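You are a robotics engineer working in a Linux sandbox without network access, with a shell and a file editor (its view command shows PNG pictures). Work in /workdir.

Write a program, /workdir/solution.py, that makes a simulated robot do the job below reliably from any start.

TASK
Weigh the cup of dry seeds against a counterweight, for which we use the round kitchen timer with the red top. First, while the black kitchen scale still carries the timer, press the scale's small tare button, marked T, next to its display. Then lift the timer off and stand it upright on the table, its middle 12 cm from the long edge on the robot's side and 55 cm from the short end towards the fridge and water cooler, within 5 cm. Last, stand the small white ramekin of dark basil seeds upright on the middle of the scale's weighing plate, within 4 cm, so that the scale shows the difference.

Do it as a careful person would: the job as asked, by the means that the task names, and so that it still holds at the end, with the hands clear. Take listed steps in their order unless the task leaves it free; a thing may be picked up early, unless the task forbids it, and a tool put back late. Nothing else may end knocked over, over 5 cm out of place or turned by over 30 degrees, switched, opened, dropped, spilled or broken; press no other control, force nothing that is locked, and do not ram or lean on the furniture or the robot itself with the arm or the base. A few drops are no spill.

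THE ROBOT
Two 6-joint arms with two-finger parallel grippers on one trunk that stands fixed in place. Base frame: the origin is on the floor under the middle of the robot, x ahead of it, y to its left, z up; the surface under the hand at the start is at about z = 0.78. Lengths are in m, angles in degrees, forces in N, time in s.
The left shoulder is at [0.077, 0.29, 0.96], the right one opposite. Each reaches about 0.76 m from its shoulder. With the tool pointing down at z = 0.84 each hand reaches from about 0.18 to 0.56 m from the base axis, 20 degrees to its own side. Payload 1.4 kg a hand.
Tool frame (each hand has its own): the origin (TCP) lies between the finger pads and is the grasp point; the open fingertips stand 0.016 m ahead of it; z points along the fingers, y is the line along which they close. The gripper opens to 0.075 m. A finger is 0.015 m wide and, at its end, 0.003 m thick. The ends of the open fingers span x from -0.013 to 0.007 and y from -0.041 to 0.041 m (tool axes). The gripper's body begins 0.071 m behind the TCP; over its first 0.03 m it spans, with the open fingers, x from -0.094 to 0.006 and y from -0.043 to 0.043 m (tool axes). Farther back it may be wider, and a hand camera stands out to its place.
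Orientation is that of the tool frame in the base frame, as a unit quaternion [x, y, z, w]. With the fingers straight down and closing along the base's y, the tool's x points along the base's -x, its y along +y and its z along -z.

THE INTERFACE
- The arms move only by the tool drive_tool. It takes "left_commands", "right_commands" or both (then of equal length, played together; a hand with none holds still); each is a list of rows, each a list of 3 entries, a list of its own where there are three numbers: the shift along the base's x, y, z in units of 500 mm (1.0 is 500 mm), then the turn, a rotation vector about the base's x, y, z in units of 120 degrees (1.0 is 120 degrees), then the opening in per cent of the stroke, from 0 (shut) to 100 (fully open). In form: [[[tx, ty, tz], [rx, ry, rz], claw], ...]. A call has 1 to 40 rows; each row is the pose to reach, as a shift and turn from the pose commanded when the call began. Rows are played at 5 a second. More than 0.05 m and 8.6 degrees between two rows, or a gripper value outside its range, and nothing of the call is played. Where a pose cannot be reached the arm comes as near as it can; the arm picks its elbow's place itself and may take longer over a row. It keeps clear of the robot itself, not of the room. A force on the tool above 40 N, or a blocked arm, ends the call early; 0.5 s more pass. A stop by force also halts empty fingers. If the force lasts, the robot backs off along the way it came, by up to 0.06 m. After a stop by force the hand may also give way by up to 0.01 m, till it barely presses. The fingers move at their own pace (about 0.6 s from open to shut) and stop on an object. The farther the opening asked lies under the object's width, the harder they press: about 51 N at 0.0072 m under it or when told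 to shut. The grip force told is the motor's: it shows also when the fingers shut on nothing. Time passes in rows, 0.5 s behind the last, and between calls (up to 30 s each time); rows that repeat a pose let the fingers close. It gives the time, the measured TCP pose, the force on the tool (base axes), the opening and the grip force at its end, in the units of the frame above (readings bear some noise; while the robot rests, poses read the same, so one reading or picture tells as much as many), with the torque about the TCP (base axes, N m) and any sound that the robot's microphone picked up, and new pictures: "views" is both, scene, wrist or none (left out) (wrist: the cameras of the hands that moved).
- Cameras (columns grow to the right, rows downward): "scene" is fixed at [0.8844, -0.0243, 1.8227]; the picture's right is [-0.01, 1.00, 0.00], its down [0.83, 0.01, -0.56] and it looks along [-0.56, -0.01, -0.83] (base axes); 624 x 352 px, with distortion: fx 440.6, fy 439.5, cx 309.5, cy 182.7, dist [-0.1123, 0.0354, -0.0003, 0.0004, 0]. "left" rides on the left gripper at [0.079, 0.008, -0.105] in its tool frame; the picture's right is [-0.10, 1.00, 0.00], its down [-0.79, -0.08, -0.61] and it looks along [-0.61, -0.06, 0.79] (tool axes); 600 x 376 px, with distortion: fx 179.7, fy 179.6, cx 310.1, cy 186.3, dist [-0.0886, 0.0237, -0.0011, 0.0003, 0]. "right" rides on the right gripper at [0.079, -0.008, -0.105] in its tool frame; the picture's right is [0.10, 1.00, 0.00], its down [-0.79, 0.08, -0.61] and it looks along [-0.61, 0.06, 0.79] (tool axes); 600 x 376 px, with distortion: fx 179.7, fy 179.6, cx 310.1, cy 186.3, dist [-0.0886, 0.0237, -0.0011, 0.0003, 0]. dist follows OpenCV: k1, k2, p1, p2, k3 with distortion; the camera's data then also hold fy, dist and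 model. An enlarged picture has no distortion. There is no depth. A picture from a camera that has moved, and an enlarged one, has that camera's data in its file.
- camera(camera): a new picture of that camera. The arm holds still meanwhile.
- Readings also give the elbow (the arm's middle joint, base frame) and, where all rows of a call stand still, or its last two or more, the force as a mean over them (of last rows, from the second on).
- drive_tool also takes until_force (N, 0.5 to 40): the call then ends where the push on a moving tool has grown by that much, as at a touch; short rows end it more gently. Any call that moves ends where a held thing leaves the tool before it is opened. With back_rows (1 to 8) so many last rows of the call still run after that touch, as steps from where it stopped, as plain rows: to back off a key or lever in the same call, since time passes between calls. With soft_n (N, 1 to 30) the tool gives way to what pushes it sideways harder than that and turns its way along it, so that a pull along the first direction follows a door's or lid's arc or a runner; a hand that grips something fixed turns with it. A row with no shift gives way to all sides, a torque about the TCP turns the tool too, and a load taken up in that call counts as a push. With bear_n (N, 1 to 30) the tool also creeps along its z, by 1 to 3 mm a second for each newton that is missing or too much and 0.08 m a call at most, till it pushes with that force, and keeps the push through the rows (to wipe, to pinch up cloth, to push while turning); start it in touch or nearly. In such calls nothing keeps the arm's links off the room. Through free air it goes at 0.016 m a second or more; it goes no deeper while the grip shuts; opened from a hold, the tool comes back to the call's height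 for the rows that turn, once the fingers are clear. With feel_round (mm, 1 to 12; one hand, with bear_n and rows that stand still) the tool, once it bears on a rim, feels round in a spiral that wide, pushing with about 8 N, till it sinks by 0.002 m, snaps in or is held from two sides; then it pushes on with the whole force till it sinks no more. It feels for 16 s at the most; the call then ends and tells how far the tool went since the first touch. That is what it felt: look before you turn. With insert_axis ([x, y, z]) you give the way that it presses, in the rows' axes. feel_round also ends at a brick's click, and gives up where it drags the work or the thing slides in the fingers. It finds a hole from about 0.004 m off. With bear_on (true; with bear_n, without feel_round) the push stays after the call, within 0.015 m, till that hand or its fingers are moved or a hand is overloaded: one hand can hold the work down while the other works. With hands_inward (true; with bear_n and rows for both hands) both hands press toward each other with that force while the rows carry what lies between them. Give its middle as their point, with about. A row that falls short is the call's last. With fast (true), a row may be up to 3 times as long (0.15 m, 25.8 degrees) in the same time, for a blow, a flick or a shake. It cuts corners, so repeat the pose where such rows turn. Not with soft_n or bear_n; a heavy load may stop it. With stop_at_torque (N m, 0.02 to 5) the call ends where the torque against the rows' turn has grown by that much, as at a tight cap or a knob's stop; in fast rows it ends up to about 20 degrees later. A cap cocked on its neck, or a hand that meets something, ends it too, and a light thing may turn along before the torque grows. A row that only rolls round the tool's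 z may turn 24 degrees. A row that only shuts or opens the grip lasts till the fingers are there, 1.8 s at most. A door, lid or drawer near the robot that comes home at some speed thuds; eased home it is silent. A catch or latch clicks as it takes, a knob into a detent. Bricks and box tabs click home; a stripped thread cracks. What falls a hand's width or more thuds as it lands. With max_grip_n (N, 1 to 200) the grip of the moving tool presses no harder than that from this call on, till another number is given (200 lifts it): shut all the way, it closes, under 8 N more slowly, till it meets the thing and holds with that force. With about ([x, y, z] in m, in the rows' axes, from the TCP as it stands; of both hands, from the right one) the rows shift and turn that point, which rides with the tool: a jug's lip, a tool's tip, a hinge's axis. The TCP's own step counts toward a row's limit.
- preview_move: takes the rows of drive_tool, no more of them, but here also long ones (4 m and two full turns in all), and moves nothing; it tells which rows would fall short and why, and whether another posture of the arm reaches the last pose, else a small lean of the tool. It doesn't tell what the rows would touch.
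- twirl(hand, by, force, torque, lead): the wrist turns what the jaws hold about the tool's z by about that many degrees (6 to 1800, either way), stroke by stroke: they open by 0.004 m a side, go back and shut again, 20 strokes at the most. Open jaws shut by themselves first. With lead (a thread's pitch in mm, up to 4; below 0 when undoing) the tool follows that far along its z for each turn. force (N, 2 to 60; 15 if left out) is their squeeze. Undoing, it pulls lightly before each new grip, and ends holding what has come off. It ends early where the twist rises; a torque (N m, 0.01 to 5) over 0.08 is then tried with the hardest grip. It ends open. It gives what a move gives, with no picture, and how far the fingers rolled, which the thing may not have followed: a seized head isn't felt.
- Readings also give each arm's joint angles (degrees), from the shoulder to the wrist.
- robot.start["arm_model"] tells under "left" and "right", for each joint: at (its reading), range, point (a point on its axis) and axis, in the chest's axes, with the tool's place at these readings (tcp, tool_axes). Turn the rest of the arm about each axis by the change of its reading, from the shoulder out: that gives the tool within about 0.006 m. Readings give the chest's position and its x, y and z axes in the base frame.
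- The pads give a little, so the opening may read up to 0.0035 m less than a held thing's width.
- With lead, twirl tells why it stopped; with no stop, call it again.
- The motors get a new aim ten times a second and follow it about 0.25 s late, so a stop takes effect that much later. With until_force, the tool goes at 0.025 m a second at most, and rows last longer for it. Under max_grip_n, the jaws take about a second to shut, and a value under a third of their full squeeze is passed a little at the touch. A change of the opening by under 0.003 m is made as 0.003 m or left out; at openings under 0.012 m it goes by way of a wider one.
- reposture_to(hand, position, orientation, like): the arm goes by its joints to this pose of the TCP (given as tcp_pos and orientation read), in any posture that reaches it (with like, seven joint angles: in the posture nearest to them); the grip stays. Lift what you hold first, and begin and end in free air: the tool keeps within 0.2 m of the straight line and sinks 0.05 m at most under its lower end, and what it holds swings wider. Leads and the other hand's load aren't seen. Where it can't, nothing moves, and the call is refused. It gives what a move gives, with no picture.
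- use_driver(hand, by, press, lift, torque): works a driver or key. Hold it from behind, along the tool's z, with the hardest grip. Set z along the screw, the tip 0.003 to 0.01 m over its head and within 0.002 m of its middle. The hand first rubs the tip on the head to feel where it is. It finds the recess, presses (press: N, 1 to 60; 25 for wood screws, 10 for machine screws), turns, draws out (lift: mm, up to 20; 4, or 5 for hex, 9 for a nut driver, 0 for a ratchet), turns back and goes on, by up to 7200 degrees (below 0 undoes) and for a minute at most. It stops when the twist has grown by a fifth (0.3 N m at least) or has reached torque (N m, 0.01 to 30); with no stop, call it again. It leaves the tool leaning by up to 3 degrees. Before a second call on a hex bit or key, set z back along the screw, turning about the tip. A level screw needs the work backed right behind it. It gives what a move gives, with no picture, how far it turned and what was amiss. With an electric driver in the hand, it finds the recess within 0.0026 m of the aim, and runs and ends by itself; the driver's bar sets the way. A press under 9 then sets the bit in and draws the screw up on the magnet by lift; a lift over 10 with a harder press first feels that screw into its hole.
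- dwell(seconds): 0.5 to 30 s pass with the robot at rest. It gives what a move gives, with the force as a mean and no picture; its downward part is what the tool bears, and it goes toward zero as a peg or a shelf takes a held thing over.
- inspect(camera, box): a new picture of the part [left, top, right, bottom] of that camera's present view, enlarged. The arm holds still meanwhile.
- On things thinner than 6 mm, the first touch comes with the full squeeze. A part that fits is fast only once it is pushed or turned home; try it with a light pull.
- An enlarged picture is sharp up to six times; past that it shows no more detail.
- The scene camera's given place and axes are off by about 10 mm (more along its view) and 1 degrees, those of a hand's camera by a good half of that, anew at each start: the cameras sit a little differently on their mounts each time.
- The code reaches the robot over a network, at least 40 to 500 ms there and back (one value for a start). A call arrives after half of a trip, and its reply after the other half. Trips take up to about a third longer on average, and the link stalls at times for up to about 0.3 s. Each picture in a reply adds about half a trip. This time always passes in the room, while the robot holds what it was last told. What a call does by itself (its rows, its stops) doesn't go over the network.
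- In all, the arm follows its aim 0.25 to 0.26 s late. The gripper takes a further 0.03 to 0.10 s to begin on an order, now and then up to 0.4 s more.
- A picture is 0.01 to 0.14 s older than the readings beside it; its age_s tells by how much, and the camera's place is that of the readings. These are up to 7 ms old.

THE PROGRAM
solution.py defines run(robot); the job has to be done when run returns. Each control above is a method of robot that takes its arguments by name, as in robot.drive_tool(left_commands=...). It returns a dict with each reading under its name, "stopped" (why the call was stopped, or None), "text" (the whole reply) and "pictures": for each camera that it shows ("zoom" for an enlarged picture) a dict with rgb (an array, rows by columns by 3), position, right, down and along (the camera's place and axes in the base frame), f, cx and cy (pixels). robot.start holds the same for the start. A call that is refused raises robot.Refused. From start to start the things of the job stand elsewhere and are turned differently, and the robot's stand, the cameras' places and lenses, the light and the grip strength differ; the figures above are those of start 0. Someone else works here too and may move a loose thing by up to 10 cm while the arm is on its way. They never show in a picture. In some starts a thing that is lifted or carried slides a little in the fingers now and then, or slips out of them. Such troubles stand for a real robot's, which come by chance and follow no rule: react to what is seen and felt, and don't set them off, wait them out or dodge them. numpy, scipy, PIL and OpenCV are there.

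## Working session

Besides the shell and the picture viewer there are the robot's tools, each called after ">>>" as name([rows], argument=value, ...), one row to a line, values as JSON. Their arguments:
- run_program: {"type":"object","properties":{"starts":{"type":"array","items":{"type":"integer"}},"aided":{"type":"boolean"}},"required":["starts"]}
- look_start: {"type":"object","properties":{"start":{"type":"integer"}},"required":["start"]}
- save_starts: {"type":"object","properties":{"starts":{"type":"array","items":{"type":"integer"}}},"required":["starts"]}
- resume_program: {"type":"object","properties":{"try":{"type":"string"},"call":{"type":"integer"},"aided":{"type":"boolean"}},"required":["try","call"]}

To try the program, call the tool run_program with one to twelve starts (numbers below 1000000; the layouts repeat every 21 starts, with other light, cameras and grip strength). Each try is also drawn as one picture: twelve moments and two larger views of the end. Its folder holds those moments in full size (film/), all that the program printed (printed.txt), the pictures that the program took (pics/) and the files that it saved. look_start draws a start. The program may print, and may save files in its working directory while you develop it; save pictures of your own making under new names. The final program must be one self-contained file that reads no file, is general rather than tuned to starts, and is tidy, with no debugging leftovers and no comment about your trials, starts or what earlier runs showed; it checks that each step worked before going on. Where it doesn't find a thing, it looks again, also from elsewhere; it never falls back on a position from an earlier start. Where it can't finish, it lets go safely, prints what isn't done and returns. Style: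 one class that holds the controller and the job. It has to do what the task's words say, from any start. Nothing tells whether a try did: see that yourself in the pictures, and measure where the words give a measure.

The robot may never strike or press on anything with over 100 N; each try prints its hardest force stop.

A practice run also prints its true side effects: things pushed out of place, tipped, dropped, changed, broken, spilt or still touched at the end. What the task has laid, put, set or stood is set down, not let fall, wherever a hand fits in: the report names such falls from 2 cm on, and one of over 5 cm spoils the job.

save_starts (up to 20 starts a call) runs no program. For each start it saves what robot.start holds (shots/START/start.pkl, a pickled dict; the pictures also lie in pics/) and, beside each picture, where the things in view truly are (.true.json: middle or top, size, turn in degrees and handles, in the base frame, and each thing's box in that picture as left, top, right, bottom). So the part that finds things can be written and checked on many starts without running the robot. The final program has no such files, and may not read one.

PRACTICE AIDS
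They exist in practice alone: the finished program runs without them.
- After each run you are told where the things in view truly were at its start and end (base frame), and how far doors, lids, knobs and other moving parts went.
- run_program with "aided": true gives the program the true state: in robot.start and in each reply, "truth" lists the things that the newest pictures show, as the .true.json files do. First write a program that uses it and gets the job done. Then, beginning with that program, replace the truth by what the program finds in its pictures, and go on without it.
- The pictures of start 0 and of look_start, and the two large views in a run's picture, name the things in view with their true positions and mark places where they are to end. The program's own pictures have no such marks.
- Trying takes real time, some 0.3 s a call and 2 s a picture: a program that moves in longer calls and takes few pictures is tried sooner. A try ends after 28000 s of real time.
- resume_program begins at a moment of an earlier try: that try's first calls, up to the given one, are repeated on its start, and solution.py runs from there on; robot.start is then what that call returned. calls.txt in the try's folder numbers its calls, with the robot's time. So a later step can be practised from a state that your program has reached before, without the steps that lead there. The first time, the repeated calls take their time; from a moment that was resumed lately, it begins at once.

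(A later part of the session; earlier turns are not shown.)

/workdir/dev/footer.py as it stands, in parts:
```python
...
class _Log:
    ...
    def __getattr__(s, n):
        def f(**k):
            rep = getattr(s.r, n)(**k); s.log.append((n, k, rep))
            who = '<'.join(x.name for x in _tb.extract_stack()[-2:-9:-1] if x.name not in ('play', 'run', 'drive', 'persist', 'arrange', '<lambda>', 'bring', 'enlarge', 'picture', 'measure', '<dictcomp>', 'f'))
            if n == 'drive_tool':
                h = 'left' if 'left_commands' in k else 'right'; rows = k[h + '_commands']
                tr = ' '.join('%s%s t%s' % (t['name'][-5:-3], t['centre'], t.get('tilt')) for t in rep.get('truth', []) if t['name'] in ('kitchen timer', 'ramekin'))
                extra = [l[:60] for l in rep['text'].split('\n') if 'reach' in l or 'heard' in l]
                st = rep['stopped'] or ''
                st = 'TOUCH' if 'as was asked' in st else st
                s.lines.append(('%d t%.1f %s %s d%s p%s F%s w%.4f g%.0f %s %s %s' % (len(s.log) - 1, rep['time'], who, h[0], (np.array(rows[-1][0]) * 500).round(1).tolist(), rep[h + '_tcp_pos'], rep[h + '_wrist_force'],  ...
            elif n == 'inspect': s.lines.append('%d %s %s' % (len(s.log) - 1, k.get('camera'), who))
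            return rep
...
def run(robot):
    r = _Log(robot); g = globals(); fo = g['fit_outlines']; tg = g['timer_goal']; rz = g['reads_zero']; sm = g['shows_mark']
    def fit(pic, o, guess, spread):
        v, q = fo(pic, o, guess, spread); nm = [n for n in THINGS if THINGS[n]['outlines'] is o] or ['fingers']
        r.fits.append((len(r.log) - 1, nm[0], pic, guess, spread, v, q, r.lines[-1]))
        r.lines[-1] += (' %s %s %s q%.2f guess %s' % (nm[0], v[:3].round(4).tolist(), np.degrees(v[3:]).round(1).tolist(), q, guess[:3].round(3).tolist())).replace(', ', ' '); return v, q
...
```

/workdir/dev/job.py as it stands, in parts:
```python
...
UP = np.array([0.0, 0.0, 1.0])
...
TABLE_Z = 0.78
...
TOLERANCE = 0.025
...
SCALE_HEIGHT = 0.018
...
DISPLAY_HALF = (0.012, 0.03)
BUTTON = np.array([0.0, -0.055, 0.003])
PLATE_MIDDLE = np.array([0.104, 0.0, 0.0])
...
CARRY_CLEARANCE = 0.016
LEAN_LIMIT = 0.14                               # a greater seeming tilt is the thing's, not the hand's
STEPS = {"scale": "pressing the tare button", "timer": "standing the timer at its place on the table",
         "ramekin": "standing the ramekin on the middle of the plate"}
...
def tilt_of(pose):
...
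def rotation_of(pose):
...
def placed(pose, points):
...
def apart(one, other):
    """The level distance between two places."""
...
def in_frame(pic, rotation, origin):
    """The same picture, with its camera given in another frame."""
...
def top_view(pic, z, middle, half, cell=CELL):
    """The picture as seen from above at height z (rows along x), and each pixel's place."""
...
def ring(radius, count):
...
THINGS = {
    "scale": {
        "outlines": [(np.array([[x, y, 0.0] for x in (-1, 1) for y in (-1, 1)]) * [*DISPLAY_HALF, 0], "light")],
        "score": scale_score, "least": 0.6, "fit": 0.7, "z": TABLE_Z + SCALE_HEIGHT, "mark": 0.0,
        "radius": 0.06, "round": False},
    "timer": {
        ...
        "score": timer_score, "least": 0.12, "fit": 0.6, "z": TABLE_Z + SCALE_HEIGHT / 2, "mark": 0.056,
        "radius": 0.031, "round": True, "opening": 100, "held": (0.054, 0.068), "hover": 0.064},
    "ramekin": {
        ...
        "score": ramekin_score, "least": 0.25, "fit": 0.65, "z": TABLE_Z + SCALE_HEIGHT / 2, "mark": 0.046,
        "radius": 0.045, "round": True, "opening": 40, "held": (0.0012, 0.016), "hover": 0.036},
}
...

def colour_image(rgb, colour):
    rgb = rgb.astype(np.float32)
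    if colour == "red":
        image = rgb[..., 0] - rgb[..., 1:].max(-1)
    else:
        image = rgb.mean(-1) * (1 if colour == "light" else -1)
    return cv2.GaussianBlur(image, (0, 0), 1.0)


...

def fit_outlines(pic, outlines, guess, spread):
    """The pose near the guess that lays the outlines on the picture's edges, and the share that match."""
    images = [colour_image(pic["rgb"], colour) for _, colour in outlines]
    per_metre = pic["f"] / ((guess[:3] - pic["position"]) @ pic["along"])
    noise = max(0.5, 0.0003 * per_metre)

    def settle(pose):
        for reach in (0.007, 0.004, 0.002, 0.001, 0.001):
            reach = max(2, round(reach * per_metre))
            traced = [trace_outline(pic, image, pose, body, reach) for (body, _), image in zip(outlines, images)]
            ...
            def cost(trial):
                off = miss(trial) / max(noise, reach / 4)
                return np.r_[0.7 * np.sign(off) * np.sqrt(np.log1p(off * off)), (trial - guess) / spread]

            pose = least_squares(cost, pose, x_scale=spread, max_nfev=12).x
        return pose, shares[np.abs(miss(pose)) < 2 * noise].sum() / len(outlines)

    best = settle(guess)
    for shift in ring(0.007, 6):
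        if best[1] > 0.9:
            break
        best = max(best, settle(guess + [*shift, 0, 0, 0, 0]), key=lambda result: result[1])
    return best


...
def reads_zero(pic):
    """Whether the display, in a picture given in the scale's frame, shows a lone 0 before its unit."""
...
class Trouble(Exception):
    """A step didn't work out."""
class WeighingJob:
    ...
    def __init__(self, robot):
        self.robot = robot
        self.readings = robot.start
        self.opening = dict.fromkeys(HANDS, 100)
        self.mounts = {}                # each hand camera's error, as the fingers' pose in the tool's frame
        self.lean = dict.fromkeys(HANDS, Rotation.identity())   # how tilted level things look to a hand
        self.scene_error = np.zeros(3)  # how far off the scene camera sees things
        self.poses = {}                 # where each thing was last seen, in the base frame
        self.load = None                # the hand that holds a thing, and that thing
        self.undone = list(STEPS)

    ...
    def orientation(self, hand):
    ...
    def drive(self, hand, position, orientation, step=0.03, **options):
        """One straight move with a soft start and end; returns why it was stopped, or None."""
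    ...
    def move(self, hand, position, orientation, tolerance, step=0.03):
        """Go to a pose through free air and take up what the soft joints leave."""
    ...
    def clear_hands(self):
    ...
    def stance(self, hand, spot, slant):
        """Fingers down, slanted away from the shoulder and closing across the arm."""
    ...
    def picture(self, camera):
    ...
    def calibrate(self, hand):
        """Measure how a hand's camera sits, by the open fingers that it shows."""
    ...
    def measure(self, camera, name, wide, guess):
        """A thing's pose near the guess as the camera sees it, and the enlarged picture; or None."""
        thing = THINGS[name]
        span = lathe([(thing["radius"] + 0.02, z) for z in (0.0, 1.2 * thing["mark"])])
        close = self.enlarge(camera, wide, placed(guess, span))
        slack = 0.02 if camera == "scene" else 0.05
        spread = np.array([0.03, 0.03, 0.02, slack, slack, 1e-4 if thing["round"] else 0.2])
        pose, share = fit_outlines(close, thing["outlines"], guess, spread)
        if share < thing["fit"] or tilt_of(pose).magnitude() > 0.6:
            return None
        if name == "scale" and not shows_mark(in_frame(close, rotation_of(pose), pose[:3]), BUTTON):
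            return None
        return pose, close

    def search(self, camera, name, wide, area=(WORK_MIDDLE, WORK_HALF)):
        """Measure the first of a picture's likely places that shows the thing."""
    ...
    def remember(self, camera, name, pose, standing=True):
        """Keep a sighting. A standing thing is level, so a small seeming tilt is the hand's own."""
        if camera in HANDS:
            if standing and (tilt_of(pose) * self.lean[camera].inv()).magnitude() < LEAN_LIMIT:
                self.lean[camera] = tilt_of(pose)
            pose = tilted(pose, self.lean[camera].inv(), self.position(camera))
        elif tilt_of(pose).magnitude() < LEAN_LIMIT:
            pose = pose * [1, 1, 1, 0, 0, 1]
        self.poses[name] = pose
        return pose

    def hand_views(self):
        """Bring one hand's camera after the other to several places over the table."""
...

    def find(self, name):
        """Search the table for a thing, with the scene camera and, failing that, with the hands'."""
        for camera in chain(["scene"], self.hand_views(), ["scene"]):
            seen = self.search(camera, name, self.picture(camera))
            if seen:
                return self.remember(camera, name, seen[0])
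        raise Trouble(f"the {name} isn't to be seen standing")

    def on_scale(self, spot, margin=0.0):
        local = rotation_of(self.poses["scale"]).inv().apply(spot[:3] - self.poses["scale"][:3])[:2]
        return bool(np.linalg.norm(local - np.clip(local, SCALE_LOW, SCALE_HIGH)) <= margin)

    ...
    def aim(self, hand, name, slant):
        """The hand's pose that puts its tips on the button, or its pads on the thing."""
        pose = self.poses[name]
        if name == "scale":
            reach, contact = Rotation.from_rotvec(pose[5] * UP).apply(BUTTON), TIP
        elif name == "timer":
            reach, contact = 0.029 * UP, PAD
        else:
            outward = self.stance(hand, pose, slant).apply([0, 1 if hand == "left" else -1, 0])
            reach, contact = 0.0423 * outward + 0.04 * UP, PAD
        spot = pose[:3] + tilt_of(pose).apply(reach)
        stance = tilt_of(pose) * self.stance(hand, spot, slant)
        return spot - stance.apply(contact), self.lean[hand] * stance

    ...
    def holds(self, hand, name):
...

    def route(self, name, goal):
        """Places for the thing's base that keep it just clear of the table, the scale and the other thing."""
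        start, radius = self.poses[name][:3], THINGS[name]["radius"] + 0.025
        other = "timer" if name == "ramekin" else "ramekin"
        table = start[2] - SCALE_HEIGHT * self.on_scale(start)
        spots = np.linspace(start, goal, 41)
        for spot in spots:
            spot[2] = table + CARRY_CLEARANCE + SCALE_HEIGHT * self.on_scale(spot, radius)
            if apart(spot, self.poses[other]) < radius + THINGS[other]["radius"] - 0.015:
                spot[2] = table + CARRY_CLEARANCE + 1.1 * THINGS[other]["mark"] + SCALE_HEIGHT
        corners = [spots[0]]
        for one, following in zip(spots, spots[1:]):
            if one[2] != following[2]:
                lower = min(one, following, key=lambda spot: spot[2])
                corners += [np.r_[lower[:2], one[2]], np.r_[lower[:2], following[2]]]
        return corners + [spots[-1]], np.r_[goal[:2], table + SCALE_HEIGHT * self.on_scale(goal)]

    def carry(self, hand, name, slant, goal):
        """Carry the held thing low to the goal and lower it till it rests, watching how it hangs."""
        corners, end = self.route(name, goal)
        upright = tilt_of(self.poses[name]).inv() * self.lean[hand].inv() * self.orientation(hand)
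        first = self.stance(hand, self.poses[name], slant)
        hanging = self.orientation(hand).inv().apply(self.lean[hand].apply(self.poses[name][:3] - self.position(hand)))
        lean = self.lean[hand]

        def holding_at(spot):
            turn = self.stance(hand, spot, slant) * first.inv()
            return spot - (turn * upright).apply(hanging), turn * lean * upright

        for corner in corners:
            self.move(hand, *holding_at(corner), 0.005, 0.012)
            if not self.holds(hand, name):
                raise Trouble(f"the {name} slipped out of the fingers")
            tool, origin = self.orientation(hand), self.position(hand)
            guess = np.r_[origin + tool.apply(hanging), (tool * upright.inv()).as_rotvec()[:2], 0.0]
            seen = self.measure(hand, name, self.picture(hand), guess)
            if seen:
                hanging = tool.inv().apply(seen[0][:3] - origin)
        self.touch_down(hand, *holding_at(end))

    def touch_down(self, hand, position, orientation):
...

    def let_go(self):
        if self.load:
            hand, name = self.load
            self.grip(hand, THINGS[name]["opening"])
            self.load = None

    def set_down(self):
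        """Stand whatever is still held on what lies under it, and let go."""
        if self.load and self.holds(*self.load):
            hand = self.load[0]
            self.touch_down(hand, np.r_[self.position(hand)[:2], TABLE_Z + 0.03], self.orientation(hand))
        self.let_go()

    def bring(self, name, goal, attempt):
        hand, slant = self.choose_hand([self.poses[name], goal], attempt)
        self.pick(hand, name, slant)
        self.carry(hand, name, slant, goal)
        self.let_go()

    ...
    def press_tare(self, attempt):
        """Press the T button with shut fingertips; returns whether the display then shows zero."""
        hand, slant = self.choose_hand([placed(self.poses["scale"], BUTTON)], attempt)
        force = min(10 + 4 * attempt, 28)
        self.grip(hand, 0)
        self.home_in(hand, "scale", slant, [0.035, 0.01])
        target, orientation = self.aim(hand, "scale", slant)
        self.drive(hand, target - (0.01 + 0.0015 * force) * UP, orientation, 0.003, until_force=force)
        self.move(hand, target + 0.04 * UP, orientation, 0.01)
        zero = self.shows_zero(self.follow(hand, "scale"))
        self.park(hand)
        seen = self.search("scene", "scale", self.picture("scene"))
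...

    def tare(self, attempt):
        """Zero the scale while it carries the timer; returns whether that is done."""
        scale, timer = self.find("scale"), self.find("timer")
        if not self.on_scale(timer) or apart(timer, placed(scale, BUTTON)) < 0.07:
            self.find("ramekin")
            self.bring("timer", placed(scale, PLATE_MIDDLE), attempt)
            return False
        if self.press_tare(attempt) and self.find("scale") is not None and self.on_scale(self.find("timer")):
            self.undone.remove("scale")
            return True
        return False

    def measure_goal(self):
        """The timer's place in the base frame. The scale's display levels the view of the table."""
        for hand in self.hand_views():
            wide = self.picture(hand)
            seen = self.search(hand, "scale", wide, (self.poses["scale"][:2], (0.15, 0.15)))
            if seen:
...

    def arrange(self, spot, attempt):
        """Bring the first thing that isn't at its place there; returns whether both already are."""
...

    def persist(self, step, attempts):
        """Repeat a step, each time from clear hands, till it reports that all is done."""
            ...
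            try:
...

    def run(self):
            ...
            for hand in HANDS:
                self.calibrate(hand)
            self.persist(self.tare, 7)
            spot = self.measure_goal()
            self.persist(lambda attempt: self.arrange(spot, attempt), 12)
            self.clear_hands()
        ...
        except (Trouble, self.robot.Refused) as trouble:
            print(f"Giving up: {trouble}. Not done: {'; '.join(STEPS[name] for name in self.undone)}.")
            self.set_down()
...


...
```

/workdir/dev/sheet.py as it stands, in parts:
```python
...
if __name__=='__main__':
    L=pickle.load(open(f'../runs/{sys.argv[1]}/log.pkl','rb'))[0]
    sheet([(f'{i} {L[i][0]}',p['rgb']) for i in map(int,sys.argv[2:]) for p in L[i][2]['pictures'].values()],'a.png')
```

```bash
cd /workdir; cut -c1-230 runs/006_start3/trace.txt; grep -h "press_tare" runs/006_start[12]/trace.txt | grep -v home_in | cut -c1-250
```

```text
1 t3.1 move<park<calibrate l d[19.0 337.6 30.1] p[0.2786 0.4191 1.0191] F[-3.4 -3.3 -1.9] w0.0749 g0 ti[0.403 -0.03 0.815] t0 me[0.447 -0.234 0.803] t0  
3 left calibrate<<module><_run_code fingers [-0.0058 -0.0014 -0.0002] [0.1 0.1 0.5] q0.65 guess [0.0 0.0 0.0]
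4 t6.4 move<park<calibrate r d[-45.2 -197.2 9.1] p[0.2801 -0.4183 1.0208] F[-3.7 2.2 -3.1] w0.0749 g0 ti[0.403 -0.03 0.815] t0 me[0.447 -0.234 0.803] t0  
6 right calibrate<<module><_run_code fingers [-0.0002 0.0028 0.003] [-0.5 0.0 0.1] q0.64 guess [0.0 0.0 0.0]
8 scene search<find<tare scale [0.2907 -0.0384 0.7965] [-0.3 0.4 -0.6] q1.00 guess [0.29 -0.04 0.798] shows_mark=True
10 scene search<find<tare timer [0.3933 -0.0386 0.7936] [0.1 0.9 -0.0] q1.00 guess [0.39 -0.038 0.789]
11 t12.4 grip<press_tare<tare r d[0.0 0.0 0.0] p[0.2799 -0.4181 1.0209] F[-0.8 1.0 0.4] w0.0000 g41 ti[0.403 -0.03 0.815] t0 me[0.447 -0.234 0.803] t0  
12 t15.6 move<home_in<press_tare<tare r d[8.0 322.8 -105.9] p[0.2885 -0.0969 0.9171] F[2.5 -0.5 2.4] w0.0000 g42 ti[0.403 -0.03 0.815] t0 me[0.447 -0.234 0.803] t0  
14 right search<search_near<home_in<press_tare<tare scale [0.2991 -0.0245 0.8026] [-0.1 -1.6 2.7] q1.00 guess [0.303 -0.016 0.798] shows_mark=True
15 t17.9 move<home_in<press_tare<tare r d[7.8 15.6 -61.0] p[0.2973 -0.0809 0.8566] F[-0.1 -1.1 3.7] w0.0000 g42 ti[0.403 -0.03 0.815] t0 me[0.447 -0.234 0.803] t0  
17 right follow<home_in<press_tare<tare scale [0.2982 -0.024 0.8012] [0.1 -1.6 2.7] q1.00 guess [0.297 -0.024 0.802] shows_mark=True
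18 t19.9 move<home_in<press_tare<tare r d[-0.3 -0.1 -26.8] p[0.2971 -0.081 0.8294] F[-3.0 -1.4 1.9] w0.0000 g42 ti[0.403 -0.03 0.815] t0 me[0.447 -0.234 0.803] t0  
20 right follow<home_in<press_tare<tare scale [0.2975 -0.0238 0.8007] [0.1 -1.5 2.7] q1.00 guess [0.297 -0.024 0.801] shows_mark=True
21 t23.1 press_tare<tare r d[0.1 0.2 -35.0] p[0.2971 -0.0805 0.819] F[-0.7 -0.6 0.8] w0.0000 g42 ti[0.403 -0.03 0.815] t0 me[0.447 -0.234 0.803] t0 TOUCH ['heard: click']
22 t24.2 move<press_tare<tare r d[0.1 -0.3 40.4] p[0.2937 -0.0848 0.8518] F[-0.9 -0.2 -3.6] w0.0000 g42 ti[0.403 -0.03 0.815] t0 me[0.447 -0.234 0.803] t0  
24 right follow<press_tare<tare scale [0.2987 -0.0241 0.8016] [0.2 -1.6 2.6] q1.00 guess [0.298 -0.024 0.801] shows_mark=True reads_zero=True
25 t26.8 move<rise<park<press_tare<tare r d[0.0 0.0 63.2] p[0.2945 -0.0838 0.9141] F[0.3 -0.6 -2.9] w0.0000 g41 ti[0.403 -0.03 0.815] t0 me[0.447 -0.234 0.803] t0  
26 t29.9 move<park<press_tare<tare r d[-14.5 -336.2 105.9] p[0.281 -0.4152 1.0259] F[-3.5 1.8 -2.7] w0.0000 g41 ti[0.403 -0.03 0.815] t0 me[0.447 -0.234 0.803] t0  
28 scene search<press_tare<tare scale [0.2907 -0.0384 0.7965] [-0.3 0.4 -0.6] q1.00 guess [0.29 -0.038 0.798] shows_mark=True
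30 scene search<find<tare scale [0.2966 -0.0238 0.8004] [-0.3 0.4 -0.7] q1.00 guess [0.294 -0.024 0.798] shows_mark=True
32 scene search<find<tare timer [0.3994 -0.0241 0.7977] [0.1 0.8 0.0] q1.00 guess [0.394 -0.022 0.789]
34 left search<measure_goal scale [0.3109 -0.0005 0.7729] [4.1 -1.7 0.8] q1.00 guess [0.303 0.03 0.798] shows_mark=True timer_goal=[ 0.070834    0.17815728 -0.018     ]
36 scene search<find scale [0.2965 -0.0237 0.8003] [-0.3 0.4 -0.7] q1.00 guess [0.294 -0.024 0.798] shows_mark=True
38 scene search<find timer [0.3994 -0.0242 0.7977] [0.1 0.9 -0.0] q1.00 guess [0.394 -0.022 0.789]
40 scene search<find ramekin [0.4483 -0.2307 0.7933] [-0.2 -0.1 0.0] q0.99 guess [0.446 -0.23 0.789]
41 t44.2 move<home_in<pick l d[116.8 -440.2 -104.8] p[0.3949 -0.0173 0.9159] F[-6.7 7.5 -1.6] w0.0749 g0 ti[0.403 -0.03 0.815] t0 me[0.447 -0.234 0.803] t0  
43 left search<search_near<home_in<pick timer [0.4052 -0.0503 0.8088] [-3.4 -4.4 0.0] q0.99 guess [0.409 -0.062 0.789]
44 t46.2 move<home_in<pick l d[-1.1 -23.3 -0.9] p[0.3944 -0.0429 0.9098] F[4.7 -3.4 0.9] w0.0749 g0 ti[0.403 -0.03 0.815] t0 me[0.447 -0.234 0.803] t0  
46 left search<search_near<home_in<pick timer [0.4034 -0.0513 0.8102] [-3.8 -4.2 -0.0] q1.00 guess [0.407 -0.06 0.789]
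47 t48.2 move<home_in<pick l d[-1.5 1.4 -9.4] p[0.3933 -0.0418 0.8999] F[4.1 -4.1 0.0] w0.0749 g0 ti[0.403 -0.03 0.815] t0 me[0.447 -0.234 0.803] t0  
49 left follow<home_in<pick timer [0.4029 -0.0506 0.8104] [-3.7 -4.2 -0.0] q0.99 guess [0.403 -0.051 0.81]
50 t52.5 pick l d[-0.2 0.2 -63.4] p[0.3942 -0.0436 0.8462] F[1.1 -1.2 1.7] w0.0749 g0 ti[0.403 -0.03 0.815] t0 me[0.447 -0.234 0.803] t0  
52 left follow<pick timer [0.3998 -0.0491 0.8098] [-4.5 -4.5 -0.0] q0.85 guess [0.399 -0.047 0.81]
53 t54.9 pick l d[-0.4 0.5 -10.2] p[0.3937 -0.0438 0.8378] F[1.7 -1.4 2.0] w0.0749 g0 ti[0.403 -0.03 0.815] t0 me[0.447 -0.234 0.803] t0  
55 left follow<pick timer [0.3997 -0.0484 0.8097] [-4.7 -4.6 -0.0] q0.75 guess [0.399 -0.049 0.81]
56 t57.9 grip<pick l d[0.0 0.0 0.0] p[0.393 -0.0433 0.8358] F[-1.3 0.9 2.4] w0.0609 g54 ti[0.401 -0.031 0.815] t0 me[0.447 -0.234 0.803] t0  
57 t59.1 move<carry l d[0.2 -0.5 16.1] p[0.3859 -0.0356 0.8373] F[-2.0 2.8 -2.0] w0.0609 g54 ti[0.393 -0.023 0.817] t3 me[0.447 -0.234 0.803] t0  
58 t60.2 move<carry l d[7.3 -8.2 14.6] p[0.3936 -0.0453 0.8501] F[-4.2 4.9 -3.2] w0.0609 g54 ti[0.402 -0.032 0.829] t1 me[0.447 -0.234 0.803] t0  
60 left carry timer [0.3959 -0.0482 0.8249] [-3.6 -3.1 0.0] q0.60 guess [0.4 -0.05 0.824]
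61 t65.1 move<carry l d[-24.2 165.3 1.8] p[0.3702 0.1155 0.8556] F[3.5 -3.0 -0.5] w0.0609 g54 ti[0.375 0.122 0.813] t1 me[0.447 -0.234 0.803] t0  
62 t66.3 move<carry l d[-0.8 4.5 -3.7] p[0.3693 0.1213 0.8521] F[1.3 -1.9 0.2] w0.0609 g54 ti[0.374 0.128 0.81] t1 me[0.447 -0.234 0.803] t0  
64 left carry timer [0.3766 0.1189 0.8259] [-2.8 -4.5 0.0] q0.00 guess [0.377 0.119 0.826]
65 t68.2 move<carry l d[0.1 -1.3 -18.2] p[0.3714 0.1194 0.84] F[-3.1 0.6 1.9] w0.0609 g54 ti[0.377 0.126 0.799] t1 me[0.447 -0.234 0.803] t0  
66 t69.3 move<carry l d[-2.0 0.6 -6.1] p[0.3706 0.1197 0.8384] F[-2.9 0.7 4.3] w0.0609 g54 ti[0.376 0.126 0.797] t0 me[0.447 -0.234 0.803] t0  
68 left carry timer [0.3784 0.1169 0.8124] [-3.8 -5.6 0.0] q0.00 guess [0.378 0.117 0.812]
69 t71.5 move<carry l d[-6.3 34.9 -4.5] p[0.3763 0.1411 0.8392] F[1.9 -4.0 2.6] w0.0609 g54 ti[0.382 0.144 0.798] t2 me[0.447 -0.234 0.803] t0  
70 t72.6 move<carry l d[-12.0 13.5 -5.3] p[0.3717 0.151 0.839] F[3.5 -2.6 2.4] w0.0609 g54 ti[0.378 0.154 0.798] t2 me[0.447 -0.234 0.803] t0  
71 t73.8 move<carry l d[-7.4 3.6 -5.1] p[0.371 0.1516 0.8383] F[2.8 -2.6 2.7] w0.0609 g54 ti[0.378 0.155 0.798] t2 me[0.447 -0.234 0.803] t0  
72 t74.9 move<carry l d[-6.7 3.0 -4.4] p[0.3703 0.1516 0.8377] F[1.5 -0.5 4.9] w0.0609 g54 ti[0.378 0.155 0.798] t2 me[0.447 -0.234 0.803] t0  
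74 left carry timer [0.3786 0.1491 0.8118] [-4.4 -6.2 0.0] q0.00 guess [0.379 0.149 0.812]
75 t77.3 touch_down<carry l d[-6.0 3.0 -33.8] p[0.3719 0.1493 0.8393] F[-0.5 0.0 0.0] w0.0609 g54 ti[0.378 0.154 0.798] t2 me[0.447 -0.234 0.803] t0 TOUCH 
76 t78.8 touch_down<carry l d[-7.6 5.3 -35.4] p[0.3721 0.1498 0.8394] F[-2.3 -0.2 0.1] w0.0609 g54 ti[0.378 0.154 0.798] t2 me[0.447 -0.234 0.803] t0 TOUCH 
77 t80.4 touch_down<carry l d[-7.8 4.8 -35.5] p[0.3693 0.1513 0.8386] F[-3.0 0.5 1.3] w0.0609 g54 ti[0.374 0.156 0.798] t1 me[0.447 -0.234 0.803] t0 TOUCH 
78 t82.0 grip<let_go l d[0.0 0.0 0.0] p[0.3693 0.1516 0.839] F[-2.3 1.9 0.0] w0.0749 g0 ti[0.374 0.157 0.797] t0 me[0.447 -0.234 0.803] t0  
79 t83.9 move<rise<park<clear_hands l d[0.0 0.0 76.0] p[0.3692 0.1522 0.9082] F[1.1 0.6 -2.1] w0.0749 g0 ti[0.374 0.157 0.797] t0 me[0.447 -0.234 0.803] t0  
80 t86.9 move<park<clear_hands l d[-89.2 267.8 111.8] p[0.2815 0.4176 1.025] F[-5.3 -4.2 -4.4] w0.0749 g0 ti[0.374 0.157 0.797] t0 me[0.447 -0.234 0.803] t0  
82 scene search<find scale [0.2962 -0.0236 0.7999] [-0.3 0.3 -0.7] q1.00 guess [0.294 -0.026 0.798] shows_mark=True
84 scene search<find timer [0.3723 0.1633 0.7781] [0.4 0.9 -0.0] q1.00 guess [0.38 0.154 0.789]
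86 scene search<find ramekin [0.4483 -0.2307 0.7932] [-0.2 -0.1 0.0] q0.99 guess [0.446 -0.23 0.789]
87 t92.8 grip<pick r d[0.0 0.0 0.0] p[0.282 -0.4161 1.0266] F[-0.4 0.3 -0.5] w0.0301 g0 ti[0.374 0.157 0.797] t0 me[0.447 -0.234 0.803] t0  
88 t95.4 move<home_in<pick r d[169.2 143.5 -111.6] p[0.4497 -0.2745 0.9167] F[-6.1 -1.2 -0.8] w0.0301 g0 ti[0.374 0.157 0.797] t0 me[0.447 -0.234 0.803] t0  
90 right search<search_near<home_in<pick ramekin [0.4487 -0.2366 0.7829] [-1.4 -0.9 0.0] q0.97 guess [0.442 -0.239 0.789]
91 t97.4 move<home_in<pick r d[-0.3 -0.7 -58.9] p[0.453 -0.2732 0.8602] F[0.5 -1.0 3.5] w0.0301 g0 ti[0.374 0.157 0.797] t0 me[0.447 -0.234 0.803] t0  
92 t98.5 move<home_in<pick r d[-3.6 -2.0 -2.4] p[0.4494 -0.2741 0.8568] F[-0.1 -1.0 1.5] w0.0301 g0 ti[0.374 0.157 0.797] t0 me[0.447 -0.234 0.803] t0  
94 right follow<home_in<pick ramekin [0.4475 -0.2359 0.782] [-1.5 -0.9 0.0] q0.92 guess [0.448 -0.235 0.783]
95 t101.7 pick r d[-0.5 -1.9 -35.9] p[0.4482 -0.2761 0.8225] F[0.1 0.8 2.6] w0.0301 g0 ti[0.374 0.157 0.797] t0 me[0.447 -0.234 0.803] t0  
97 right follow<pick ramekin [0.4468 -0.2368 0.7811] [-1.5 -0.9 0.0] q0.76 guess [0.447 -0.235 0.782]
98 t104.5 grip<pick r d[0.0 0.0 0.0] p[0.4478 -0.2751 0.8222] F[0.0 0.3 2.6] w0.0053 g54 ti[0.374 0.157 0.797] t0 me[0.449 -0.233 0.803] t0  
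99 t105.7 move<carry r d[0.0 -0.0 16.0] p[0.4436 -0.2754 0.8249] F[-0.1 0.1 -3.3] w0.0053 g54 ti[0.374 0.157 0.797] t0 me[0.444 -0.234 0.804] t2  
100 t106.8 move<carry r d[4.2 0.3 13.3] p[0.4416 -0.2775 0.8342] F[0.1 0.8 -5.0] w0.0053 g54 ti[0.374 0.157 0.797] t0 me[0.442 -0.237 0.812] t3  
101 t108.0 move<carry r d[6.2 2.4 4.0] p[0.448 -0.2767 0.8398] F[-3.7 -1.1 -3.7] w0.0053 g54 ti[0.374 0.157 0.797] t0 me[0.449 -0.237 0.818] t2  
103 right carry ramekin [0.4492 -0.239 0.7975] [-3.5 -1.2 0.0] q0.76 guess [0.447 -0.239 0.798]
104 t111.0 move<carry r d[-8.5 54.7 -0.8] p[0.442 -0.2238 0.8418] F[2.3 -0.6 -3.0] w0.0053 g54 ti[0.374 0.157 0.797] t0 me[0.438 -0.186 0.82] t2  
106 right carry ramekin [0.4387 -0.1854 0.7995] [-2.7 -1.9 0.0] q0.72 guess [0.439 -0.186 0.8]
107 t113.3 move<carry r d[-2.6 1.4 15.6] p[0.4376 -0.2231 0.8532] F[-0.3 -1.4 -5.3] w0.0053 g54 ti[0.374 0.157 0.797] t0 me[0.434 -0.185 0.832] t2  
109 right carry ramekin [0.4338 -0.1847 0.8111] [-2.5 -1.2 0.0] q0.73 guess [0.434 -0.185 0.811]
110 t118.1 move<carry r d[-18.7 163.5 4.1] p[0.4227 -0.0617 0.8635] F[-4.3 -3.5 -2.1] w0.0053 g54 ti[0.374 0.157 0.797] t0 me[0.405 -0.03 0.842] t2  
111 t119.3 move<carry r d[-3.8 2.1 -6.2] p[0.4195 -0.0588 0.8589] F[-3.2 -1.4 -0.2] w0.0053 g54 ti[0.374 0.157 0.797] t0 me[0.401 -0.027 0.837] t2  
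113 right carry ramekin [0.4013 -0.0244 0.817] [-1.8 -2.4 -0.0] q0.72 guess [0.401 -0.025 0.817]
114 t122.8 touch_down<carry r d[-0.4 -1.0 -31.7] p[0.4221 -0.0566 0.8431] F[0.6 0.4 0.0] w0.0053 g54 ti[0.374 0.157 0.797] t0 me[0.404 -0.024 0.822] t1 TOUCH 
115 t124.3 grip<let_go r d[0.0 0.0 0.0] p[0.4221 -0.0567 0.8431] F[0.6 1.3 0.7] w0.0304 g0 ti[0.374 0.157 0.797] t0 me[0.404 -0.024 0.821] t0  
116 t126.1 move<rise<park<clear_hands r d[0.0 0.0 71.9] p[0.4205 -0.0582 0.9073] F[-1.9 -0.9 -3.3] w0.0304 g0 ti[0.374 0.157 0.797] t0 me[0.404 -0.024 0.821] t0  
117 t129.6 move<park<clear_hands r d[-140.5 -361.8 112.7] p[0.2819 -0.4169 1.0274] F[-2.9 2.0 -2.4] w0.0304 g0 ti[0.374 0.157 0.797] t0 me[0.404 -0.024 0.821] t0  
119 scene search<find scale [0.2965 -0.0237 0.8002] [-0.3 0.4 -0.6] q1.00 guess [0.294 -0.022 0.798] shows_mark=True
121 scene search<find timer [0.3726 0.163 0.7785] [0.4 0.9 -0.0] q1.00 guess [0.38 0.154 0.789]
123 scene search<find ramekin [0.4068 -0.0226 0.8077] [-0.2 0.1 -0.0] q0.98 guess [0.398 -0.016 0.789]
11 t11.1 grip<press_tare<tare r d[0.0 0.0 0.0] p[0.2792 -0.4199 1.0207] F[-0.8 1.5 0.1] w0.0000 g41 ti[0.453 0.02 0.815] t0 me[0.448 -0.242 0.803] t0  
26 t24.5 press_tare<tare r d[1.9 -1.7 -35.1] p[0.3411 -0.0348 0.8169] F[-1.0 -1.6 0.9] w0.0000 g40 ti[0.453 0.02 0.815] t0 me[0.448 -0.242 0.803] t0 TOUCH ['heard: click']
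27 t25.5 move<press_tare<tare r d[2.3 -2.1 41.0] p[0.34 -0.0404 0.8498] F[1.8 2.0 -2.8] w0.0000 g41 ti[0.453 0.02 0.815] t0 me[0.448 -0.242 0.803] t0  
29 right follow<press_tare<tare scale [0.3458 0.0215 0.8024] [2.3 1.7 -1.2] q1.00 guess [0.345 0.022 0.801] shows_mark=True reads_zero=False
30 t27.6 move<rise<park<press_tare<tare r d[0.0 0.0 65.2] p[0.3393 -0.0415 0.9137] F[-0.6 0.2 -2.7] w0.0000 g41 ti[0.453 0.02 0.815] t0 me[0.448 -0.242 0.803] t0  
31 t31.0 move<park<press_tare<tare r d[-59.3 -378.5 106.3] p[0.2851 -0.4165 1.0267] F[-3.1 2.5 -2.6] w0.0000 g41 ti[0.453 0.02 0.815] t0 me[0.448 -0.242 0.803] t0  
33 scene search<press_tare<tare scale [0.3497 -0.0144 0.7951] [-0.4 0.0 1.2] q1.00 guess [0.35 -0.014 0.798] shows_mark=True reads_zero=True
11 t11.5 grip<press_tare<tare r d[0.0 0.0 0.0] p[0.2786 -0.4193 1.0193] F[-0.9 0.9 -0.6] w0.0000 g40 ti[0.403 -0.08 0.815] t0 me[0.435 -0.321 0.803] t0  
21 t20.8 press_tare<tare r d[0.0 0.1 -34.2] p[0.2955 -0.13 0.8211] F[3.0 2.3 1.1] w0.0000 g41 ti[0.403 -0.08 0.815] t0 me[0.435 -0.321 0.803] t0 TOUCH ['heard: click']
22 t21.9 move<press_tare<tare r d[-0.2 0.2 41.3] p[0.2925 -0.1331 0.8567] F[-0.5 0.3 -1.2] w0.0000 g41 ti[0.403 -0.08 0.815] t0 me[0.435 -0.321 0.803] t0  
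24 right follow<press_tare<tare scale [0.3038 -0.073 0.8054] [1.3 -2.1 -3.3] q1.00 guess [0.303 -0.072 0.805] shows_mark=True reads_zero=True
25 t24.0 move<rise<park<press_tare<tare r d[0.0 0.0 58.3] p[0.2925 -0.1336 0.9143] F[1.1 0.3 -2.6] w0.0000 g41 ti[0.403 -0.08 0.815] t0 me[0.435 -0.321 0.803] t0  
26 t26.9 move<park<press_tare<tare r d[-12.5 -286.4 105.7] p[0.2812 -0.4153 1.0237] F[-3.4 2.9 -2.8] w0.0000 g41 ti[0.403 -0.08 0.815] t0 me[0.435 -0.321 0.803] t0  
28 scene search<press_tare<tare scale [0.2959 -0.084 0.7959] [-0.1 0.1 0.5] q1.00 guess [0.296 -0.084 0.798] shows_mark=True
```

```bash
cd /workdir/dev; python3 sheet.py 006_start3 54 55 59 60 63 64 102 103
```

```text
(no output)
```

View /workdir/dev/a.png

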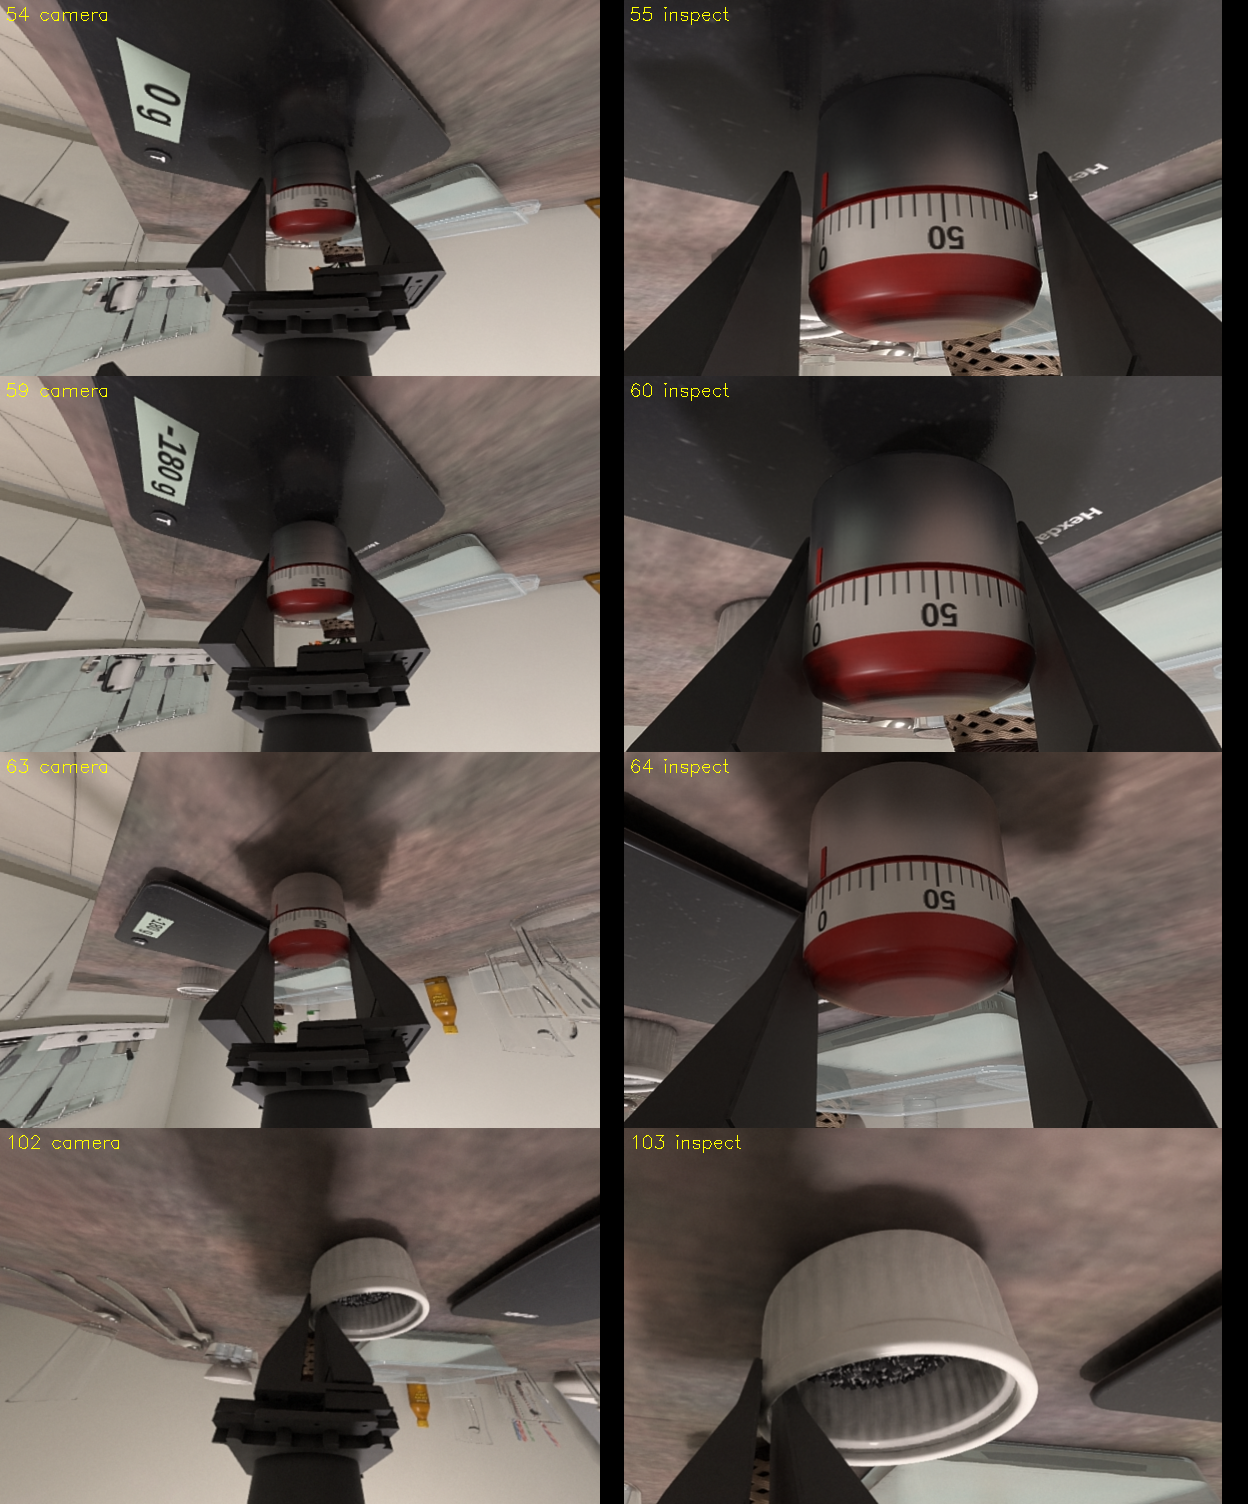

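```bash
cd /workdir/dev; cat > t_zero.py <<'E'
import sys,glob,pickle,numpy as np,cv2,job
from job import *
tiles=[]
for run in sys.argv[1:]:
    log,fits=pickle.load(open(run+'/log.pkl','rb'))
    for i,nm,pic,g,S,v,q,line in fits:
        if nm=='scale' and q>0.7 and ('press_tare' in line and 'home_in' not in line):
            p=in_frame(pic,rotation_of(v),v[:3]); half=np.array(DISPLAY_HALF)-0.001
            t=np.nan_to_num(top_view(p,0.0,(0,0),half,0.0002)[0])[::-1,::-1].astype(np.uint8).copy()[:110,:290]
            z=reads_zero(p); cv2.putText(t,'%s %d %s'%(run[-7:],i,z),(2,12),0,.45,(0,0,255) if z else (255,0,0)); tiles.append(t)
while len(tiles)%4: tiles.append(np.zeros_like(tiles[0]))
cv2.imwrite('a.png',np.vstack([np.hstack(tiles[i:i+4]) for i in range(0,len(tiles),4)])[:,:,::-1])
E
python3 t_zero.py ../runs/006_*
```

```text
(no output)
```

View /workdir/dev/a.png

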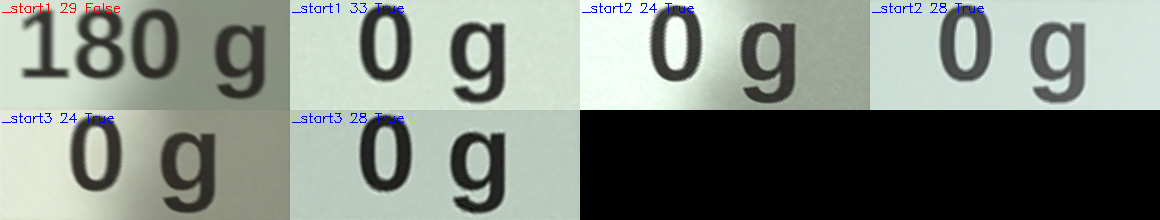

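```bash
cd /workdir/dev; python3 - <<'E'
s=open('job.py').read()
def rep(a,b,new):
    global s
    i=s.index(a); j=s.index(b,i); s=s[:i]+new+s[j:]
def sub(a,b):
    global s
    assert s.count(a)==1,(a,s.count(a)); s=s.replace(a,b)
sub('''def fit_outlines(pic, outlines, guess, spread):
    """The pose near the guess that lays the outlines on the picture's edges, and the share that match."""''',
'''def fit_outlines(pic, outlines, guess, spread, shifts=NEARBY):
    """The pose near the guess that lays the outlines on the picture's edges, and the share that match.

    Unless the match is good at once, the search also begins at these shifts from the guess.
    """''')
sub('''    for shift in ring(0.007, 6):''','''    for shift in shifts:''')
sub('''settle(guess + [*shift, 0, 0, 0, 0])''','''settle(guess + [*shift, 0, 0, 0])''')
sub('''def colour_image(rgb, colour):''','''NEARBY = np.column_stack([ring(0.007, 6), np.zeros(6)])
LOWER = -np.arange(0.006, 0.04, 0.006)[:, None] * UP


def colour_image(rgb, colour):''')
sub('"held": (0.0012, 0.016)','"held": (0.0004, 0.016)')
sub('0.0423 * outward + 0.04 * UP','0.0423 * outward + 0.038 * UP')
sub('"hover": 0.036','"hover": 0.038')
rep('    def find(self, name):','    def on_scale(','''    def glance(self, camera, name):
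        """Search one camera's picture for a thing; returns whether it was seen."""
        seen = self.search(camera, name, self.picture(camera))
        if seen:
            self.remember(camera, name, seen[0])
        return bool(seen)

    def find(self, name):
        """Search the table for a thing, with the scene camera and, failing that, with the hands'."""
        for camera in chain(["scene"], self.hand_views(), ["scene"]):
            if self.glance(camera, name):
                return self.poses[name]
        raise Trouble(f"the {name} isn't to be seen standing")

''')
sub('''        self.poses[name] = pose
        return pose
''','''        self.poses[name] = pose
''')
rep('    def route(self','    def let_go(','''    def route(self, name, goal):
        """Places for the thing's base that keep it just clear of what is in its way, and where it ends."""
        start, radius = self.poses[name][:3], THINGS[name]["radius"]
        other = "timer" if name == "ramekin" else "ramekin"
        table = start[2] - SCALE_HEIGHT * self.on_scale(start)
        corners, height = [], 0.0
        for spot in np.linspace(start, goal, 41):
            need = table + CARRY_CLEARANCE + SCALE_HEIGHT * self.on_scale(spot, radius + 0.03)
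            if apart(spot, self.poses[other]) < radius + THINGS[other]["radius"] + 0.01:
                need = table + CARRY_CLEARANCE + THINGS[other]["height"] + SCALE_HEIGHT * self.on_scale(self.poses[other])
            if need > height:
                if corners and apart(spot, corners[-1]) > 0.02:
                    corners.append(np.r_[spot[:2], height])
                    corners.append(np.r_[spot[:2], need])
                else:
                    corners[-1:] = [np.r_[(corners[-1] if corners else spot)[:2], need]]
                height = need
        return corners + [np.r_[goal[:2], height]], np.r_[goal[:2], table + SCALE_HEIGHT * self.on_scale(goal)]

    def hanging(self, hand, name, before, upright):
        """Where the held thing's base is now, in the tool's frame; it may have slid down."""
        tool, origin = self.orientation(hand), self.position(hand)
        guess = np.r_[origin + tool.apply(before), (tool * upright.inv()).as_rotvec()[:2], 0.0]
        pose, share = fit_outlines(self.picture(hand), THINGS[name]["outlines"], guess,
                                   np.array([0.005, 0.005, 0.03, 0.03, 0.03, 1e-4]), LOWER)
        return tool.inv().apply(pose[:3] - origin) if share > 0.4 else before

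    def carry(self, hand, name, slant, goal):
        """Carry the held thing low to the goal and lower it till it rests, watching how it hangs."""
        corners, end = self.route(name, goal)
        pose, lean, tool = self.poses[name], self.lean[hand], self.orientation(hand)
        upright = (lean * tilt_of(pose)).inv() * tool
        base = tool.inv().apply(lean.apply(pose[:3] - self.position(hand)))

        def holding_at(spot):
            turn = self.stance(hand, spot, slant) * self.stance(hand, pose, slant).inv()
            return spot - (turn * upright).apply(base), turn * lean * upright

        for corner in corners:
            for _ in range(3):
                self.move(hand, *holding_at(corner), 0.005, 0.012)
                if not self.holds(hand, name):
                    raise Trouble(f"the {name} slipped out of the fingers")
                before, base = base, self.hanging(hand, name, base, upright)
                if np.linalg.norm(base - before) < 0.005:
                    break
        self.touch_down(hand, holding_at(end)[0][2])

    def touch_down(self, hand, height):
        """Lower the held thing till it rests; that is expected with the hand at this height."""
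        for _ in range(5):
            position = self.position(hand)
            self.drive(hand, np.r_[position[:2], height - 0.016], self.orientation(hand), 0.004, until_force=6)
            if not height + 0.004 < self.position(hand)[2] < position[2] - 0.0015:
                return

''')
sub('''        if self.load and self.holds(*self.load):
            hand = self.load[0]
            self.touch_down(hand, np.r_[self.position(hand)[:2], TABLE_Z + 0.03], self.orientation(hand))
''','''        if self.load and self.holds(*self.load):
            self.touch_down(self.load[0], TABLE_Z + 0.03)
''')
sub('''    def bring(self, name, goal, attempt):
''','''    def bring(self, name, goal, attempt):
        self.clear_hands()
''')
sub('"radius": 0.031,','"height": 0.061, "radius": 0.031,')
sub('"radius": 0.045,','"height": 0.046, "radius": 0.045,')
sub('"radius": 0.06,','"height": 0.0, "radius": 0.06,')
sub('(0.0, 1.2 * thing["mark"])','(0.0, 1.15 * thing["height"])')
sub('''        self.move(hand, target + 0.04 * UP, orientation, 0.01)
''','''        self.move(hand, target + 0.04 * UP, orientation, 0.01)
        self.readings = self.robot.dwell(seconds=2)
''')
sub('''        force = min(10 + 4 * attempt, 28)
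''','''        force = min(10 + 4 * attempt, 28)
        self.clear_hands()
''')
rep('    def tare(self','    def measure_goal','''    def tare(self, attempt):
        """Zero the scale while it carries the timer, which must leave display and button free."""
        self.glance("scene", "scale")
        scale, timer = self.poses["scale"], self.find("timer")
        if not self.on_scale(timer) or min(apart(timer, scale), apart(timer, placed(scale, BUTTON))) < 0.06:
            self.bring("timer", placed(scale, PLATE_MIDDLE), attempt)
            return False
        if not self.press_tare(attempt):
            raise Trouble("the display doesn't show zero")
        self.glance("scene", "scale")
        if not self.on_scale(self.find("timer")):
            raise Trouble("the timer has left the scale")
        self.undone.remove("scale")
        return True

''')
rep('    def arrange(self','    def persist(','''    def place(self, name, goal, attempt):
        """Whether a thing is seen standing at its goal; if not, it is brought there."""
        pose = self.find(name)
        if apart(pose, goal) < TOLERANCE and tilt_of(pose).magnitude() < LEAN_LIMIT:
            self.undone.discard(name)
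            return True
        self.undone.add(name)
        self.bring(name, goal, attempt)
        return False

    def arrange(self, spot, attempt):
        """Stand the timer at the spot, then the ramekin on the plate."""
        return (self.place("timer", spot, attempt)
                and self.place("ramekin", placed(self.find("scale"), PLATE_MIDDLE), attempt))

''')
sub('self.undone = list(STEPS)','self.undone = set(STEPS)')
sub("'; '.join(STEPS[name] for name in self.undone)","'; '.join(STEPS[name] for name in STEPS if name in self.undone)")
sub('''                self.calibrate(hand)
''','''                self.calibrate(hand)
            self.find("scale")
            self.find("ramekin")
''')
open('job.py','w').write(s)
f=open('footer.py').read()
f=f.replace('def fit(pic, o, guess, spread):\n        v, q = fo(pic, o, guess, spread)','def fit(pic, o, guess, spread, *a):\n        v, q = fo(pic, o, guess, spread, *a)')
f=f.replace("elif n == 'inspect':","elif n == 'inspect' or 'hanging' in who:")
f=f.replace("'f'))","'f', '<module>', '_run_code', 'search', 'glance', 'place'))")
open('footer.py','w').write(f)
E
cd ..; cat dev/job.py dev/footer.py > solution.py; python3 -c "import solution"
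cat > dev/summ.py <<'E'
import sys,glob,pickle,re,numpy as np
for run in sys.argv[1:]:
    L=open(run+'/trace.txt').read().split('\n'); ev=[]; last={}
    log,fits=pickle.load(open(run+'/log.pkl','rb'))
    for i,(n,k,r) in enumerate(log):
        if n!='drive_tool' or 'truth' not in r: continue
        h='left' if 'left_commands' in k else 'right'; line=[l for l in L if l.startswith('%d '%i)][0]
        for t in r['truth']:
            if t['name'] not in('kitchen timer','ramekin'): continue
            c=np.array(t['centre']); p=np.array(r[h+'_tcp_pos']); nm=t['name'][-5:]
            if nm in last:
                c0,p0,w0=last[nm]; near=np.linalg.norm(c-p)<0.09 and 'carry' in line
                if near and w0 and abs((c-c0)[2]-(p-p0)[2])>0.004: ev.append('%d slide %s %.0f'%(i,nm,((c-c0)[2]-(p-p0)[2])*1000))
                if 'carry' not in line and np.linalg.norm(c-c0)>0.008: ev.append('%d moved %s %s'%(i,nm,((c-c0)*1000).round().tolist()))
            if t.get('tilt',0)>5: ev.append('%d tilt %s %s'%(i,nm,t['tilt']))
            last[nm]=(c,p,True)
        if r['stopped'] and 'as was asked' not in r['stopped']: ev.append('%d %s'%(i,r['stopped'][:70]))
        if 'heard' in r and r['heard']!='click': ev.append('%d heard %s'%(i,r['heard']))
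    T0={t['name']:t for t in log[0][2].get('truth',[])}
    e=''
    if last:
        pan=np.array(T0['kitchen scale pan']['top']); e='timer %s ram %s'%(((last['timer'][0]-pan-[-.028,.19,0])[:2]*1000).round().tolist(),((last['mekin'][0]-pan)[:2]*1000).round().tolist())
    low=lambda nm,tag:min([f[6] for f in fits if f[1]==nm and tag in f[7]] or [9])
    print(run[-12:],e,'| q timer follow %.2f hang %.2f ram follow %.2f hang %.2f fing %.2f'%(low('timer','follow'),low('timer','hanging'),low('ramekin','follow'),low('ramekin','hanging'),low('fingers','')),'|','; '.join(ev))
E
python3 dev/summ.py runs/006_*
```

```text
s/006_start1 timer [-10.0, -13.0] ram [3.0, 5.0] | q timer follow 0.85 hang 9.00 ram follow 0.73 hang 9.00 fing 0.64 | 
s/006_start2 timer [-1.0, -2.0] ram [6.0, 5.0] | q timer follow 0.79 hang 9.00 ram follow 0.76 hang 9.00 fing 0.65 | 
s/006_start3 timer [-1.0, -3.0] ram [1.0, 6.0] | q timer follow 0.75 hang 9.00 ram follow 0.76 hang 9.00 fing 0.64 | 61 slide timer -22
```

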